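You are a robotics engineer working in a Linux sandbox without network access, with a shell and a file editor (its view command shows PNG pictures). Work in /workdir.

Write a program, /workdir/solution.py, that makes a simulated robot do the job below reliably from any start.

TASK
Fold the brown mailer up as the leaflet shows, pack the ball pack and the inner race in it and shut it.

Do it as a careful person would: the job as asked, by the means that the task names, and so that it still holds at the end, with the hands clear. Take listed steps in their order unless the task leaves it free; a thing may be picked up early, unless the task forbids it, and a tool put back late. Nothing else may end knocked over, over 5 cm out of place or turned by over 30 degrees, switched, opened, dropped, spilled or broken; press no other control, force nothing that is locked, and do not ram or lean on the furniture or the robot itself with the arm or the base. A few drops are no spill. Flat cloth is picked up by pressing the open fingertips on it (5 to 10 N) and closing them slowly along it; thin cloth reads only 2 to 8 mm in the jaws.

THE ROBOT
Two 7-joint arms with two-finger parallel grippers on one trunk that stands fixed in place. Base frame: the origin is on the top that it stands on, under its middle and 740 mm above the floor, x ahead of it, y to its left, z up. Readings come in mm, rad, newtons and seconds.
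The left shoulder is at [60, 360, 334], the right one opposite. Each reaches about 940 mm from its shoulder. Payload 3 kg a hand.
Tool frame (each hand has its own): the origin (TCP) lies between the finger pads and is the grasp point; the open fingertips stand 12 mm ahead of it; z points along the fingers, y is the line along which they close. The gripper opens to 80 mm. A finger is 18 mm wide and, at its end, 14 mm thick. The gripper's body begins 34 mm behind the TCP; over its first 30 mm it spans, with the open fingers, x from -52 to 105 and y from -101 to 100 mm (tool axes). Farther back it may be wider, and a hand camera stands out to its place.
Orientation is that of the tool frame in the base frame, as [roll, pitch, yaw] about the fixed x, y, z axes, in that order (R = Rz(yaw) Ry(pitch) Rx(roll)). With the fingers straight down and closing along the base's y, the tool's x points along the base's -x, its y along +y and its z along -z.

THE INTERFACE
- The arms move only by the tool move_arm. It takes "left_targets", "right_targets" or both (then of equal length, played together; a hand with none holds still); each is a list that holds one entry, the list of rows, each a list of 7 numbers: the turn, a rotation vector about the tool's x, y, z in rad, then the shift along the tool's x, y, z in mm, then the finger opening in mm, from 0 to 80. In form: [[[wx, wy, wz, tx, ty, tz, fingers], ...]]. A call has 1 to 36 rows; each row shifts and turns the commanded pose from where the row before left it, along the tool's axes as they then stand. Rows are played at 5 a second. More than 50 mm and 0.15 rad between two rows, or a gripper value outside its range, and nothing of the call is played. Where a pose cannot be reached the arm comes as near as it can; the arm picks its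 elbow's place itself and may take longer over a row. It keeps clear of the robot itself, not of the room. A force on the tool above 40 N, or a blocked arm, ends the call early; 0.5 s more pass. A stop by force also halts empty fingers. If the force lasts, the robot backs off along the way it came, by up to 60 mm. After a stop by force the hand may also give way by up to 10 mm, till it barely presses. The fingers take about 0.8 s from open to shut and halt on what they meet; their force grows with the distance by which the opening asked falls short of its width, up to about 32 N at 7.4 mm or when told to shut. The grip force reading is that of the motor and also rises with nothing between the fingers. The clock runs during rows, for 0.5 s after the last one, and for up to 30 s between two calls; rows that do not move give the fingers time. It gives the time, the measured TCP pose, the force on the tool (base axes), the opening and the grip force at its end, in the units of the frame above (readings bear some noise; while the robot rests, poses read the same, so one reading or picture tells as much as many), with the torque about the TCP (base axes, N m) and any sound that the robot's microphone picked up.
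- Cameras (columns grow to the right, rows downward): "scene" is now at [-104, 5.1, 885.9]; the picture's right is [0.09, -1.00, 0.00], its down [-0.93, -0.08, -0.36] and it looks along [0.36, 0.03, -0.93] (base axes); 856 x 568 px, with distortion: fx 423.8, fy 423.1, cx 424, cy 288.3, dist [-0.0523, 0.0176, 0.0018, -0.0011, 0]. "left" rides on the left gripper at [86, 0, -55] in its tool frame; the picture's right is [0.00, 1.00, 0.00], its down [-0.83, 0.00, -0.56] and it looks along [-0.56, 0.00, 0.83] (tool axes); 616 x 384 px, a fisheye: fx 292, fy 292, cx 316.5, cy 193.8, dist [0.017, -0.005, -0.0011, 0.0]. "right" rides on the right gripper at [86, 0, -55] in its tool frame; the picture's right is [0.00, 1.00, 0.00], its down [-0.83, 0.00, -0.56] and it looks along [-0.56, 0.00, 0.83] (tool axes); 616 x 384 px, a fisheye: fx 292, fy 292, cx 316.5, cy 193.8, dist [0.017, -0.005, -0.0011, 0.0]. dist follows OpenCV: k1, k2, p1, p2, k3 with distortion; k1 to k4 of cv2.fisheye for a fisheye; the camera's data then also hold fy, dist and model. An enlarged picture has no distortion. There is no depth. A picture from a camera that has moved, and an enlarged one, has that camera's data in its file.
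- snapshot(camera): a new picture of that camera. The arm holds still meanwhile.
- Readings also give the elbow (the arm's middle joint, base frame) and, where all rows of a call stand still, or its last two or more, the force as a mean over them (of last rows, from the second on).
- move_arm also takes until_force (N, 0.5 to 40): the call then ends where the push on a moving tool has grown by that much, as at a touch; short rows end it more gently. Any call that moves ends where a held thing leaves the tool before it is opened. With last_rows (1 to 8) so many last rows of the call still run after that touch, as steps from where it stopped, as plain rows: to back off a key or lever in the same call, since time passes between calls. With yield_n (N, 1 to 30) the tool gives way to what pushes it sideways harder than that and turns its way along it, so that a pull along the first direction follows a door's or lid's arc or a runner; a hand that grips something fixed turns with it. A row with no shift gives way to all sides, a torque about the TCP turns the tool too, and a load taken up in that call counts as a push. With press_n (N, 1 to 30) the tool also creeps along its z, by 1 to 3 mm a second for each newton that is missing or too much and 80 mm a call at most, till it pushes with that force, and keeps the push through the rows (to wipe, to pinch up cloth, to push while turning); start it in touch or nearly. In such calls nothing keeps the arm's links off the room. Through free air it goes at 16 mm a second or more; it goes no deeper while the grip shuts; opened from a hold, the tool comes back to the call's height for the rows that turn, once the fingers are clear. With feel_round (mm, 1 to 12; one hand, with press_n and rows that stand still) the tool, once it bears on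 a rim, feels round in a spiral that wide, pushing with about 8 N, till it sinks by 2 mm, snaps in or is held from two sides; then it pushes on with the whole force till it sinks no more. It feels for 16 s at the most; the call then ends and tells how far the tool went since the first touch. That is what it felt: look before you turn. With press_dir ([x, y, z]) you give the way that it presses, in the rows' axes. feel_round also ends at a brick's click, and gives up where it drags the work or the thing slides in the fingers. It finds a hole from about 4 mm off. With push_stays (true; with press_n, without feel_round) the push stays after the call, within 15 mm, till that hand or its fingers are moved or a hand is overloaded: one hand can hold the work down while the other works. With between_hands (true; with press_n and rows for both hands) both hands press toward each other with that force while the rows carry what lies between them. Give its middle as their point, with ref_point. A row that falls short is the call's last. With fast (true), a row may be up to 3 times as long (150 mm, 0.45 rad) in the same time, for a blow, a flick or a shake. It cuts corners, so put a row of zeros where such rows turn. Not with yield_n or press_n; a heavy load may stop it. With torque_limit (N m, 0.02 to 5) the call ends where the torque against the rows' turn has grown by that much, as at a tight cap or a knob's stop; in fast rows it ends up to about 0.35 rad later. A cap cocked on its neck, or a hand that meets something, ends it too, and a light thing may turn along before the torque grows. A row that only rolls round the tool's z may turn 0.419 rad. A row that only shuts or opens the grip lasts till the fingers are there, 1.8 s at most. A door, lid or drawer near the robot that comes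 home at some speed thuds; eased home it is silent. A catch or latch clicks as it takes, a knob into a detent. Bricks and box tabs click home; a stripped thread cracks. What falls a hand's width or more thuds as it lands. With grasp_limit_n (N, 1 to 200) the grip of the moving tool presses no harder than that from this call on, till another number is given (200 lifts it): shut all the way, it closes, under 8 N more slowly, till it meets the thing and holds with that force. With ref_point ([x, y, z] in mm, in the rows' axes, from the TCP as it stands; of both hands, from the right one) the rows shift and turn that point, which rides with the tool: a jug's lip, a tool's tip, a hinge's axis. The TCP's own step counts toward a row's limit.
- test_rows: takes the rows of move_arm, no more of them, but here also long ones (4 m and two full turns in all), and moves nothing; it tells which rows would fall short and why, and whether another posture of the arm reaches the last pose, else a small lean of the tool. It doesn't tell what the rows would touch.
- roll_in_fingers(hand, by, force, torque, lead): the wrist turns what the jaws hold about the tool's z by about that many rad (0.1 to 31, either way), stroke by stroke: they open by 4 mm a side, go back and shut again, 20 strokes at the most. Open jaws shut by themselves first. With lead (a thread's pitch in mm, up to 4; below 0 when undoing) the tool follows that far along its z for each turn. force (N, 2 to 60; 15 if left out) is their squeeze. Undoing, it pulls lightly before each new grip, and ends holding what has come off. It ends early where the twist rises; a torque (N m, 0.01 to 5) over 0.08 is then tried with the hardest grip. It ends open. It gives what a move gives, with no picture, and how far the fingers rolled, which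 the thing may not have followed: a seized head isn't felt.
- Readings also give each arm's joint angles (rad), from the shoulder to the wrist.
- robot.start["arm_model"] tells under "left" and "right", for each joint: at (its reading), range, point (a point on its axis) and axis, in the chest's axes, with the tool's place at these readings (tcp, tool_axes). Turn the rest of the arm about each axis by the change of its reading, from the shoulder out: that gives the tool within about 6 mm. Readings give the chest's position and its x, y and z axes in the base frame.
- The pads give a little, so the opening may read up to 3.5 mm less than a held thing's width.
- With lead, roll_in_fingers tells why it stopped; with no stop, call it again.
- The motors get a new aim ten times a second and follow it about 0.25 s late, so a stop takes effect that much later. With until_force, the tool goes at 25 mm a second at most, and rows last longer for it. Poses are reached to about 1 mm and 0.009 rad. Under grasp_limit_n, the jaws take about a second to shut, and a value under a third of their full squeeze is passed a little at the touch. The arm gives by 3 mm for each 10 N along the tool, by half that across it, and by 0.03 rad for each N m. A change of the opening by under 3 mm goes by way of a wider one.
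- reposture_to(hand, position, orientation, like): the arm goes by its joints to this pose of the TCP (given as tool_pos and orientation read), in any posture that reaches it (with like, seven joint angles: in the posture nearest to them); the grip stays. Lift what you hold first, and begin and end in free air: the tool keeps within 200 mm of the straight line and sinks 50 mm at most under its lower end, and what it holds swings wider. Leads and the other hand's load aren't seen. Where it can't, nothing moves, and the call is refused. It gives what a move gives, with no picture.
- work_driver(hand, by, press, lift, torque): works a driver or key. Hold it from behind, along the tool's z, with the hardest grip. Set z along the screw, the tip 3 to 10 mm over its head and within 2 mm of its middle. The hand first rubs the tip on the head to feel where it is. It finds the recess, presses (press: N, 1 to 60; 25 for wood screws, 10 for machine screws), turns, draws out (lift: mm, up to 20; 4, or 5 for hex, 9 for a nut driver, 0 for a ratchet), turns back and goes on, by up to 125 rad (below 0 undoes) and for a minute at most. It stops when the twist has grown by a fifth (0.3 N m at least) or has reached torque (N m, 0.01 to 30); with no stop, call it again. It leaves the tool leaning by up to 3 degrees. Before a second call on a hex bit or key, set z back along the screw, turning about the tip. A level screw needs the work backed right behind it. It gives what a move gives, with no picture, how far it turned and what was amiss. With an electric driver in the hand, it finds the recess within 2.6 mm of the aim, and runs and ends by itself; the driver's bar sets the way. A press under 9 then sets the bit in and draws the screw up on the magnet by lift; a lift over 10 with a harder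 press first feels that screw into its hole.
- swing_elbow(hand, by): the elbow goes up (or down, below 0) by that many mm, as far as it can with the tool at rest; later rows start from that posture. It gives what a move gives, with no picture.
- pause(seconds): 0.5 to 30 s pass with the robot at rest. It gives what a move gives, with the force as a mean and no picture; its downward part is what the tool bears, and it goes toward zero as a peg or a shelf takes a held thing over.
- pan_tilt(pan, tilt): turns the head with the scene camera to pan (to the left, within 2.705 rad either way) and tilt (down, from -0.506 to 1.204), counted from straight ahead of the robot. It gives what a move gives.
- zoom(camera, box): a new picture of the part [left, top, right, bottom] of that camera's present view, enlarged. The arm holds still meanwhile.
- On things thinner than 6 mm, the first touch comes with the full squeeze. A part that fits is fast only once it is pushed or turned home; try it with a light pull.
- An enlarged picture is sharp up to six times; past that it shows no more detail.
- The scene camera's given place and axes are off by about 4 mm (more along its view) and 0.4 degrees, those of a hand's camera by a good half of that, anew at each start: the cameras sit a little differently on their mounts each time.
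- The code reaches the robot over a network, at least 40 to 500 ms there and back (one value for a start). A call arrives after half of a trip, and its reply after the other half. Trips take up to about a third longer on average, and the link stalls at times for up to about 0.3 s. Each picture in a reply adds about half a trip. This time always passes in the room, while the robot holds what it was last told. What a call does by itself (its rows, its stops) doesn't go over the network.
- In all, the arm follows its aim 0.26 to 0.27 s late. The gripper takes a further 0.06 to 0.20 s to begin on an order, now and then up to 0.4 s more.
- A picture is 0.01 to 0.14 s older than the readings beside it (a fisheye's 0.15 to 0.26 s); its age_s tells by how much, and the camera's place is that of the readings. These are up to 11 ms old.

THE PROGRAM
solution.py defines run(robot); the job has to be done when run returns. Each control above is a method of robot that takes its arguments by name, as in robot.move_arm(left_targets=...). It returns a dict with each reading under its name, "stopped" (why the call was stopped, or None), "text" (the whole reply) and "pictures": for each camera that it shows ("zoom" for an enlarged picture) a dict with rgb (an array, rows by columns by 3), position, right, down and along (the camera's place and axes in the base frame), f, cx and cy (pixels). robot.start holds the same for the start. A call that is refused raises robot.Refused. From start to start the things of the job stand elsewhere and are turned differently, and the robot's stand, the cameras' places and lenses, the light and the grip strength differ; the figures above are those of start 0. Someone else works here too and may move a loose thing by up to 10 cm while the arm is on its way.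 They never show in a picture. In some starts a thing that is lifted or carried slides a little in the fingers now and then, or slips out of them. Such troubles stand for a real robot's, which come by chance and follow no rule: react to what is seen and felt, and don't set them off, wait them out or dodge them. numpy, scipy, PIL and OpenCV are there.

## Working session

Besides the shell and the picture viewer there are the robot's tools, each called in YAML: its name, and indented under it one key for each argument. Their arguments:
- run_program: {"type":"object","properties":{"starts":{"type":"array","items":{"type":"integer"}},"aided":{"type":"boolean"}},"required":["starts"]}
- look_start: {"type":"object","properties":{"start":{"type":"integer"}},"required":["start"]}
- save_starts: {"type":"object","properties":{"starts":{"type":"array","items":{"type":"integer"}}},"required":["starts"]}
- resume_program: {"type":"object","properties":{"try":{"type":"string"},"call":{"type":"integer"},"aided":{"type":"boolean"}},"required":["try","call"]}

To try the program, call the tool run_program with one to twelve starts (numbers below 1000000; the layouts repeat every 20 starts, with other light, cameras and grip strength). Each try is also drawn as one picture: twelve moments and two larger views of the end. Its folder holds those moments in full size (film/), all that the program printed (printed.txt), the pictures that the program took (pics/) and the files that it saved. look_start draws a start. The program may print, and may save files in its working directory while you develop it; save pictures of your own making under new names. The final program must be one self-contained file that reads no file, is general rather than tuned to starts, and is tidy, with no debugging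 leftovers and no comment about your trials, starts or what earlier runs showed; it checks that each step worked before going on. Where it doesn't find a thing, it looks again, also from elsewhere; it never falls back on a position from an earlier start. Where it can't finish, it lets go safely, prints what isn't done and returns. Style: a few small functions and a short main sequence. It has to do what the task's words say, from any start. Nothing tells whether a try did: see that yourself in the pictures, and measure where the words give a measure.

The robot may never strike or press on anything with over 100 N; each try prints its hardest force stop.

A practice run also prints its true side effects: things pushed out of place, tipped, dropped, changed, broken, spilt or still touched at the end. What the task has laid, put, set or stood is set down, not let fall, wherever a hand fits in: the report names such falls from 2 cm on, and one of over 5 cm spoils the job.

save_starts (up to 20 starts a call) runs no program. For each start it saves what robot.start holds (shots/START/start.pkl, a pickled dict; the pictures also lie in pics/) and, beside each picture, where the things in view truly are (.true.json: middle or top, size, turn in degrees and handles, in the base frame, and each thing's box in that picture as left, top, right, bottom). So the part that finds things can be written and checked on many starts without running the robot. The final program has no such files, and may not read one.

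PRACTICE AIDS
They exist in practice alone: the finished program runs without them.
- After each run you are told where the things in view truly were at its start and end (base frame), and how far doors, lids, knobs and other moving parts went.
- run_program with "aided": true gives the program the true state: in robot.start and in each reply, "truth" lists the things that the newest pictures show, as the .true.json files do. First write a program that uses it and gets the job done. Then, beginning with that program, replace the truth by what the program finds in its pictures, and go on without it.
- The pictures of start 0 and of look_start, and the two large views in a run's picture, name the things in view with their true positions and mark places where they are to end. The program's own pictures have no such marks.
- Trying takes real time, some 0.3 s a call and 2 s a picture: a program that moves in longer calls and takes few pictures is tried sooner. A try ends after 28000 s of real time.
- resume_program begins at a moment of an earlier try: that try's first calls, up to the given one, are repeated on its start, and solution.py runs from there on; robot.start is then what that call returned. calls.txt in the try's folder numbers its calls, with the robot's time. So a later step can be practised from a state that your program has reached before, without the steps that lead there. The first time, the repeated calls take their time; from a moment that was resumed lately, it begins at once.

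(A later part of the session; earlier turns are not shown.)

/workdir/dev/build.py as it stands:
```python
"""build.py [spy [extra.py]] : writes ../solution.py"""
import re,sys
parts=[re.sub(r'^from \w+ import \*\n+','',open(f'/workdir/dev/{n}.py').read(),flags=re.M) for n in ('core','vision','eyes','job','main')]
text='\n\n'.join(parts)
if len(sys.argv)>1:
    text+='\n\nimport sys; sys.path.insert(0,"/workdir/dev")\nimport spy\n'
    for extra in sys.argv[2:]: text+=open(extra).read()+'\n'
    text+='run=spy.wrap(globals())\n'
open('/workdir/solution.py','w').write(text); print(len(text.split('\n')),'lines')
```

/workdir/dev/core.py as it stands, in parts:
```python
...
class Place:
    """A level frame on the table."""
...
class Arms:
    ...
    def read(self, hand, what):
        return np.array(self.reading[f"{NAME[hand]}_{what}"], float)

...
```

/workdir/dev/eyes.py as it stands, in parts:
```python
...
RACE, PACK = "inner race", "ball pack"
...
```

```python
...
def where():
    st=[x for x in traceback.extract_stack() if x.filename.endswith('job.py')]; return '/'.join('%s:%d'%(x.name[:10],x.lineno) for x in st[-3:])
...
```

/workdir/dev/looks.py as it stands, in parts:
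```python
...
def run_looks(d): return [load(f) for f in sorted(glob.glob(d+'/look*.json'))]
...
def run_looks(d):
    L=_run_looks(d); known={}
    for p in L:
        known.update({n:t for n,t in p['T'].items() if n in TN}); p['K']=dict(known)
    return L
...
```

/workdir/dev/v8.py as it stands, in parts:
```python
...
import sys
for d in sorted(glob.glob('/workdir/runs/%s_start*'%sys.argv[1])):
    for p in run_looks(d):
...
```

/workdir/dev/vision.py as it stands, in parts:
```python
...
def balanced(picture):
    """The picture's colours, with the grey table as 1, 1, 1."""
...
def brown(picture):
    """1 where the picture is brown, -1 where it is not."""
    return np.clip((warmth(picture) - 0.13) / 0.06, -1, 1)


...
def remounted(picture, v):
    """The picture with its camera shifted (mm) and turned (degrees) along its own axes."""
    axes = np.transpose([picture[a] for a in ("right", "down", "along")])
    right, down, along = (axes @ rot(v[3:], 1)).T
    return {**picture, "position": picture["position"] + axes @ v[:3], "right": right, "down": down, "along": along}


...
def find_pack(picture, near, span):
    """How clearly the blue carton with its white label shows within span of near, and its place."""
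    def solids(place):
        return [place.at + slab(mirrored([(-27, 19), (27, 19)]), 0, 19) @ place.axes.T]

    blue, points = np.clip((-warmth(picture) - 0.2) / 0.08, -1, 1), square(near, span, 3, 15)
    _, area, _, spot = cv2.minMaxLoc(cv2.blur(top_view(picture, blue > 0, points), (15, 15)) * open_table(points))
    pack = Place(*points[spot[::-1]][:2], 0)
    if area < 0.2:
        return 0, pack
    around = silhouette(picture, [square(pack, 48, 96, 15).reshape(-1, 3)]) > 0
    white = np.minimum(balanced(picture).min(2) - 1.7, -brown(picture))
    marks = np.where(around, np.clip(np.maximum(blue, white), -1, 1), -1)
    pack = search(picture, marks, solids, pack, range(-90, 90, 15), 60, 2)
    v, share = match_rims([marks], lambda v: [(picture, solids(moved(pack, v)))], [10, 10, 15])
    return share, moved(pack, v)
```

View /workdir/pics/m.png

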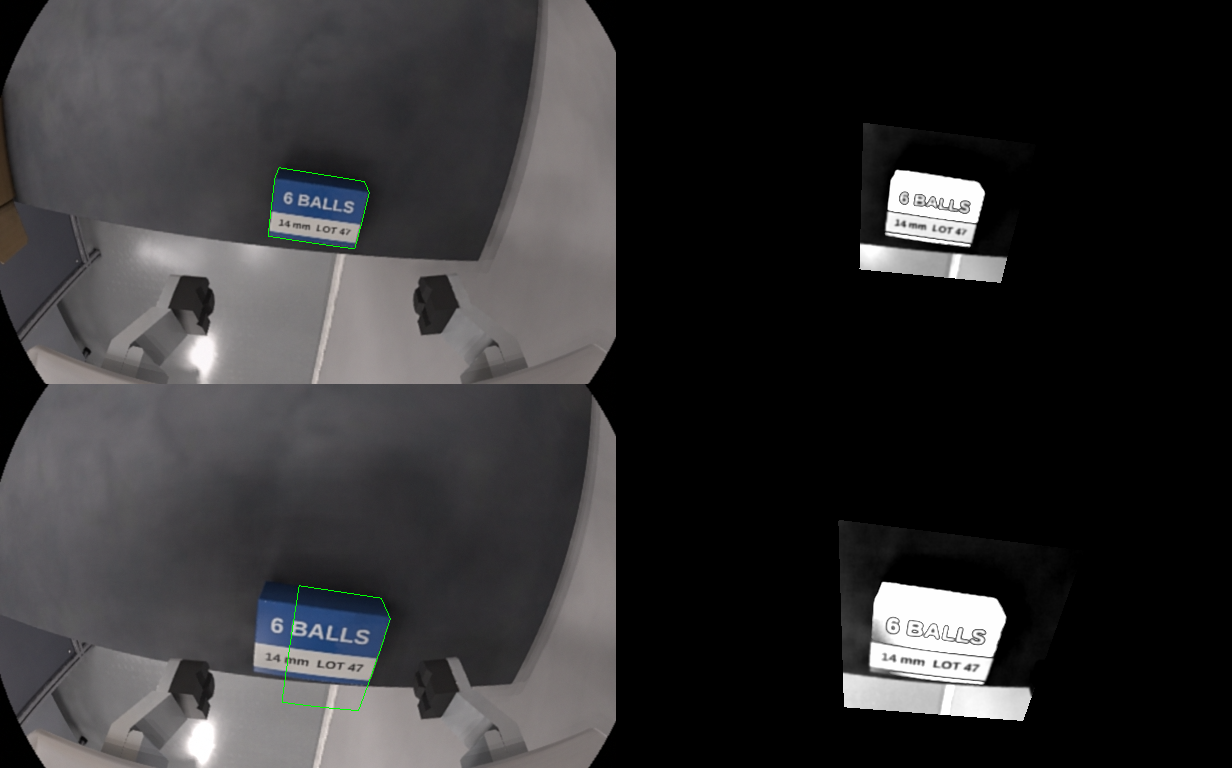

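```bash
cd /workdir/dev; export OMP_NUM_THREADS=1; cp vision.py vision_v9.py; python - <<'E'
def sub(f,a,b):
    s=open(f).read(); assert s.count(a)==1,(f,a,s.count(a)); open(f,'w').write(s.replace(a,b))
sub('vision.py','''    white = np.minimum(balanced(picture).min(2) - 1.7, -brown(picture))
    marks = np.where(around, np.clip(np.maximum(blue, white), -1, 1), -1)
''','''    white = np.minimum(balanced(picture).min(2) - 1.7, -brown(picture)).clip(-1, 0.3)
    marks = np.where(around, np.maximum(blue, white), -1)
''')
E
cat > v18.py <<'E'
from looks import *
from eyes import *
import vision,vision_v9,sys,collections
R=collections.defaultdict(list)
for d in sorted(glob.glob('/workdir/runs/05[59]_start*')+glob.glob('/workdir/runs/06[01]_start*'))[int(sys.argv[1])::2]:
    for p in run_looks(d):
        t=p['T'].get(PACK); below='item_below' in p['tag']
        if not t or not ('/item/' in p['tag']+'/' or below) or below and p['camera']!='left': continue
        q=remounted(p,np.array(p['state']['mounts'].get(p['camera'],[0]*6),float)); r=[]
        for m in vision_v9,vision:
            s,pl=m.find_pack(q,*((Place(*t['centre'][:2],0),60) if below else (Place(200,0,0),540))); r+=[s,np.hypot(*(pl.at-t['centre'])[:2]),abs((pl.heading-t['yaw']+90)%180-90)]
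        R['below' if below else p['camera'],abs(t['centre'][1])<130].append(r)
        if abs(r[1]-r[4])>3 or (r[0]>.75)!=(r[3]>.75): print(p['file'],p['camera'],np.round(r,2).tolist(),flush=True)
for k,v in R.items(): v=np.array(v); print(k,len(v),'median',np.median(v,0).round(2).tolist(),'n>0.75',(v[:,0]>.75).sum(),(v[:,3]>.75).sum())
E
(python v18.py 0) & (python v18.py 1); wait
```

```text
055_start41/look007 scene [0.77, 20.04, 50.06, 0.55, 18.89, 86.48]
055_start41/look010 scene [0.77, 20.21, 49.99, 0.53, 17.62, 84.76]
055_start41/look011 scene [0.77, 20.07, 50.08, 0.53, 17.65, 84.72]
059_start60/look007 scene [0.88, 30.02, 33.06, 0.54, 8.59, 72.07]
059_start60/look010 scene [0.88, 29.95, 33.03, 0.62, 9.41, 84.71]
059_start60/look011 scene [0.88, 29.94, 33.04, 0.54, 8.66, 72.02]
059_start61/look007 scene [0.81, 18.1, 49.59, 0.52, 15.52, 82.26]
059_start60/look032 scene [0.67, 29.12, 31.51, 0.67, 1.19, 0.78]
059_start61/look010 scene [0.81, 18.09, 49.64, 0.53, 8.24, 89.93]
059_start61/look011 scene [0.81, 18.14, 49.58, 0.47, 3.21, 0.44]
059_start60/look036 scene [0.67, 28.99, 31.06, 0.48, 4.37, 7.69]
059_start61/look031 scene [0.7, 14.02, 51.24, 0.52, 3.16, 0.67]
059_start60/look039 scene [0.7, 26.82, 34.41, 0.65, 1.2, 0.7]
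059_start61/look035 scene [0.65, 14.03, 51.22, 0.52, 3.17, 0.69]
059_start61/look038 scene [0.65, 14.21, 50.97, 0.52, 3.18, 0.7]
061_start78/look028 scene [0.46, 14.08, 23.06, 0.54, 2.0, 0.94]
061_start78/look036 scene [0.57, 15.45, 27.63, 0.54, 1.92, 0.64]
061_start78/look039 scene [0.57, 15.44, 27.67, 0.54, 1.89, 0.55]
('scene', False) 96 median [1.0, 1.77, 0.38, 1.0, 1.74, 0.39] n>0.75 88 82
('below', False) 50 median [0.96, 2.22, 0.32, 0.96, 2.22, 0.36] n>0.75 48 48
('right', False) 15 median [0.97, 2.62, 0.48, 1.0, 2.62, 0.5] n>0.75 14 14
('scene', True) 12 median [0.77, 5.41, 0.67, 0.77, 5.66, 0.48] n>0.75 9 9
('right', True) 4 median [0.0, 6.5, 83.5, 0.0, 6.5, 83.5] n>0.75 0 0
('left', True) 4 median [0.97, 5.65, 0.94, 0.97, 5.4, 1.06] n>0.75 4 4
('left', False) 2 median [1.0, 1.46, 0.56, 1.0, 1.48, 0.57] n>0.75 2 2
061_start79/look047 left [0.45, 13.55, 89.77, 0.92, 3.32, 0.57]
('scene', False) 106 median [1.0, 1.47, 0.25, 1.0, 1.46, 0.25] n>0.75 94 91
('below', False) 52 median [0.92, 1.71, 0.24, 0.92, 1.7, 0.24] n>0.75 48 49
('right', False) 14 median [1.0, 1.71, 0.6, 1.0, 1.68, 0.57] n>0.75 14 14
('scene', True) 12 median [0.76, 6.02, 0.34, 0.76, 6.0, 0.29] n>0.75 7 7
('left', False) 4 median [0.98, 2.35, 0.52, 0.98, 2.34, 0.54] n>0.75 4 4
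('right', True) 6 median [0.0, 5.15, 43.44, 0.0, 5.15, 43.46] n>0.75 2 2
('left', True) 4 median [0.84, 7.01, 2.1, 0.84, 7.01, 2.29] n>0.75 3 3
```

```bash
cd /workdir/dev; python build.py; tail -5 ../solution.py; grep -n "import" ../solution.py
```

```text
1152 lines
    for done, step in enumerate(STEPS):
        if not achieve(arms, eyes, *step):
            print("Not done:", "; ".join(what for what, *_ in STEPS[done:]))
            return
    print("The mailer is folded, packed and shut.")
1:import re
2:from contextlib import suppress
3:from functools import partial
5:import numpy as np
6:import cv2
7:from scipy.ndimage import map_coordinates
8:from scipy.optimize import least_squares
9:from scipy.spatial.transform import Rotation
```

run_program:
  starts: [104,119]

```text
start 104: the program ran to its end; ended at 860 s after 360 calls; force stops 0; side effects: none; picture: runs/062_start104/film.png
truly, at the start (base frame, mm): brown mailer middle [226.0, -12.0, 2.0], turned 105.0 degrees; ball pack middle [298.0, 316.0, 10.0], turned -109.0 degrees; brown mailer inside top [222.0, -13.0, 3.0], turned 105.0 degrees; inner race middle [211.0, -295.0, 10.0], turned 20.0 degrees; brown mailer left front ear middle [341.0, -99.0, 2.0], turned to -0.0 degrees (shut 90.0, open 0.0); brown mailer left inner wall middle [278.0, -202.0, 2.0], turned to 0.0 degrees (shut 90.0, open 0.0); brown mailer right front ear middle [280.0, 122.0, 2.0], turned to -0.0 degrees (shut 90.0, open 0.0); brown mailer left wall top middle [268.0, -168.0, 2.0], turned to 0.0 degrees (shut 90.0, open 0.0); brown mailer left outer wall middle [259.0, -133.0, 2.0], turned to -0.0 degrees (shut 90.0, open 0.0); brown mailer front wall middle [311.0, 12.0, 2.0], turned to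 0.0 degrees (shut 90.0, open 0.0); brown mailer right wall top middle [183.0, 145.0, 2.0], turned to 0.0 degrees (shut 90.0, open 0.0); brown mailer right inner wall middle [174.0, 179.0, 2.0], turned to 0.0 degrees (shut 90.0, open 0.0); brown mailer right outer wall middle [193.0, 110.0, 2.0], turned to -0.0 degrees (shut 90.0, open 0.0)
truly, at the end (base frame, mm): brown mailer middle [285.0, 20.0, 2.0], turned 26.0 degrees; ball pack middle [267.0, -8.0, 13.0], turned 24.0 degrees; brown mailer inside top [283.0, 24.0, 3.0], turned 26.0 degrees
truly, parts that move: brown mailer left front ear turns from 90 (shut) to 0 (open) degrees: -0 at the start, -0 to 156.2 on the way, 89.5 at the end; brown mailer left inner wall turns from 90 (shut) to 0 (open) degrees: 0 at the start, 0 to 110.6 on the way, 96.7 at the end; brown mailer right front ear turns from 90 (shut) to 0 (open) degrees: -0 at the start, -0 to 159.5 on the way, 89.5 at the end; brown mailer left wall top turns from 90 (shut) to 0 (open) degrees: 0 at the start, 0 to 98.3 on the way, 82.7 at the end; brown mailer left outer wall turns from 90 (shut) to 0 (open) degrees: -0 at the start, -0.5 to 90.4 on the way, 89.6 at the end; brown mailer front wall turns from 90 (shut) to 0 (open) degrees: 0 at the start, 0 to 107.5 on the way, 89.2 at the end; brown mailer right wall top turns from 90 (shut) to 0 (open) degrees: 0 at the start, -0.6 to 98 on the way, 81.9 at the end; brown mailer right inner wall turns from 90 (shut) to 0 (open) degrees: 0 at the start, 0 to 99 on the way, 97.4 at the end
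The mailer is folded, packed and shut.

start 119: the program ran to its end; ended at 816 s after 368 calls; force stops 0; side effects: none; picture: runs/062_start119/film.png
truly, at the start (base frame, mm): brown mailer middle [217.0, 11.0, 2.0], turned 114.0 degrees; ball pack middle [342.0, 243.0, 10.0], turned 98.0 degrees; brown mailer inside top [213.0, 9.0, 3.0], turned 114.0 degrees; inner race middle [302.0, -336.0, 10.0], turned 26.0 degrees; brown mailer left inner wall middle [298.0, -169.0, 2.0], turned to 0.0 degrees (shut 90.0, open 0.0); brown mailer left wall top middle [284.0, -137.0, 2.0], turned to 0.0 degrees (shut 90.0, open 0.0); brown mailer left front ear middle [344.0, -58.0, 2.0], turned to -0.0 degrees (shut 90.0, open 0.0); brown mailer left outer wall middle [269.0, -104.0, 2.0], turned to -0.0 degrees (shut 90.0, open 0.0); brown mailer left back ear middle [185.0, -130.0, 2.0], turned to 0.0 degrees (shut 90.0, open 0.0); brown mailer front wall middle [298.0, 47.0, 2.0], turned to 0.0 degrees (shut 90.0, open 0.0)
truly, at the end (base frame, mm): brown mailer middle [312.0, 23.0, 2.0], turned 26.0 degrees; ball pack middle [295.0, -2.0, 13.0], turned -154.0 degrees; brown mailer inside top [310.0, 26.0, 3.0], turned 26.0 degrees; inner race middle [342.0, 28.0, 13.0], turned 137.0 degrees
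truly, parts that move: brown mailer left inner wall turns from 90 (shut) to 0 (open) degrees: 0 at the start, 0 to 108.9 on the way, 97.8 at the end; brown mailer left wall top turns from 90 (shut) to 0 (open) degrees: 0 at the start, -0.2 to 98.6 on the way, 81.5 at the end; brown mailer left front ear turns from 90 (shut) to 0 (open) degrees: -0 at the start, -0 to 159.5 on the way, 89.5 at the end; brown mailer left outer wall turns from 90 (shut) to 0 (open) degrees: -0 at the start, -0 to 90.4 on the way, 89.6 at the end; brown mailer left back ear turns from 90 (shut) to 0 (open) degrees: 0 at the start, -70.1 to 158.9 on the way, 89.5 at the end; brown mailer front wall turns from 90 (shut) to 0 (open) degrees: 0 at the start, 0 to 108.2 on the way, 89.1 at the end; brown mailer left lid wing turns from 90 (shut) to 0 (open) degrees: 0 at the start, 0 to 167.6 on the way, 93.6 at the end; brown mailer back wall turns from 90 (shut) to 0 (open) degrees: -0 at the start, -0.7 to 160.6 on the way, 91.2 at the end
The mailer is folded, packed and shut.
```

View /workdir/runs/062_start104/film.png

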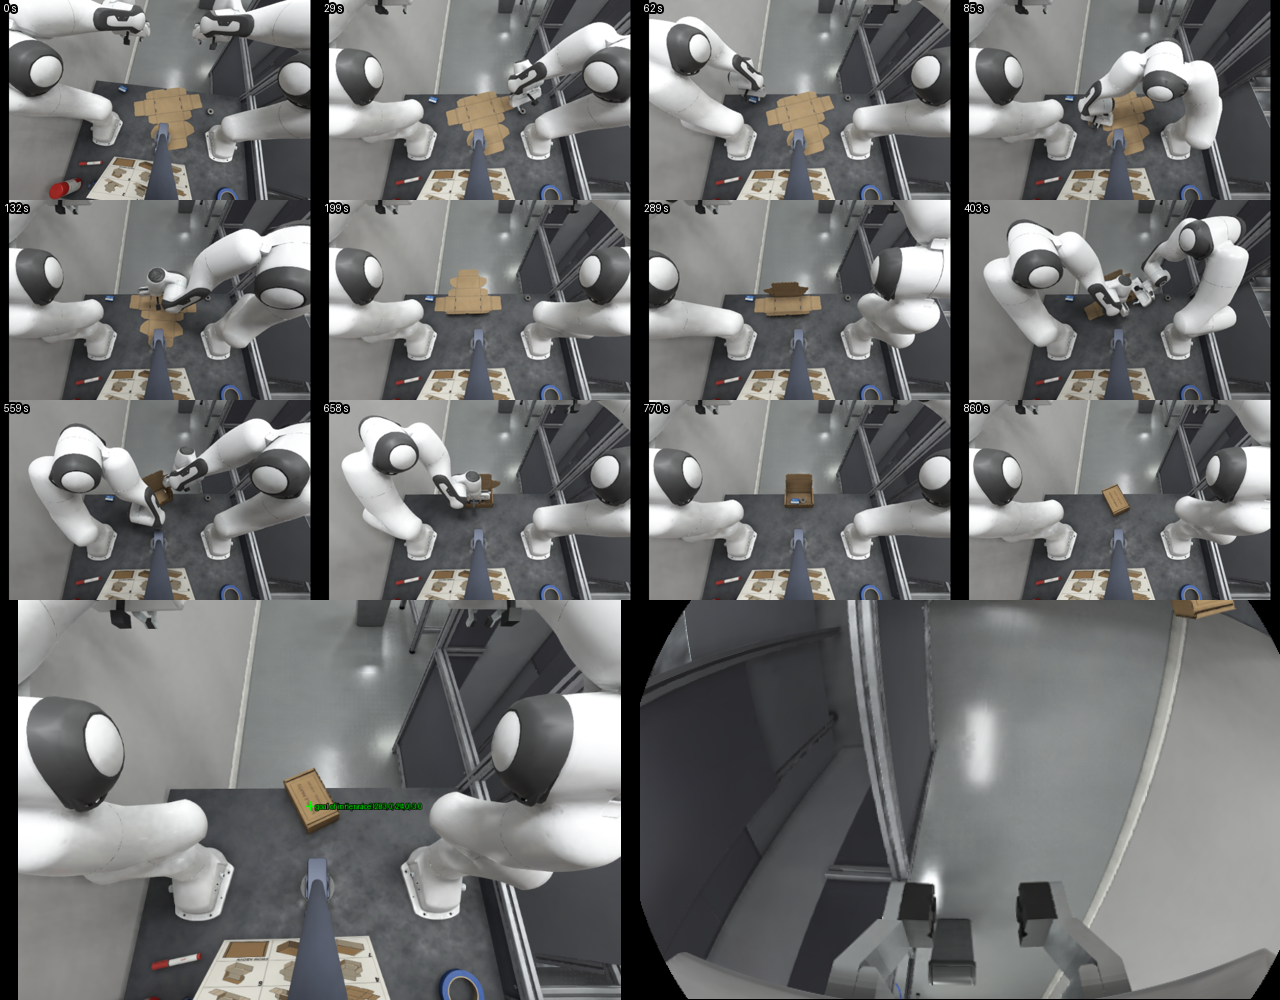

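```bash
cd /workdir; cp solution.py dev/solution_062.py; ls runs/062_start104 runs/062_start104/film; ls runs/062_start104/pics | wc -l
```

```text
runs/062_start104:
calls.txt
film
film.png
pics
printed.txt
solution.py

runs/062_start104/film:
00_0s.png
01_29s.png
02_62s.png
03_85s.png
04_132s.png
05_199s.png
06_289s.png
07_403s.png
08_559s.png
09_658s.png
10_770s.png
11_860s.png
114
```

```bash
cd /workdir/dev; cat > last.py <<'E'
"""last.py RUN : open packed box (before turning) and the last zoom of each try, cropped round the box"""
import glob,sys,cv2,numpy as np
ims=[]
for d in sorted(glob.glob('/workdir/runs/%s_start*'%sys.argv[1])):
    Z=sorted(glob.glob(d+'/pics/*zoom*.png')) or sorted(glob.glob(d+'/look*.png'))
    for f in Z[-5],Z[-1]:
        im=cv2.imread(f); b=im.astype(float); m=np.uint8((b[...,2]-b[...,0])/(b[...,2]+b[...,0]+10)>0.2)
        n,l,st,c=cv2.connectedComponentsWithStats(m); k=1+np.argmax(st[1:,4]); x,y,w,h,_=st[k]; r=int(max(w,h)*.58)
        crop=cv2.resize(cv2.getRectSubPix(im,(2*r,2*r),(float(x+w/2),float(y+h/2))),(250,250),interpolation=cv2.INTER_CUBIC)
        crop=np.uint8(255*(crop/255.)**0.75); cv2.putText(crop,d.split('start')[1],(4,16),0,.55,(0,255,255),1); ims.append(crop)
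cols=min(6,len(ims)); ims+=[ims[0]*0]*(-len(ims)%cols)
cv2.imwrite('/workdir/pics/last_%s.png'%sys.argv[1],np.vstack([np.hstack(ims[i:i+cols]) for i in range(0,len(ims),cols)]))
E
ls ../runs/062_start104/pics | tail -4; python last.py 062; python build.py spy
```

```text
402_zoom.json
402_zoom.png
413_zoom.json
413_zoom.png
1157 lines
```

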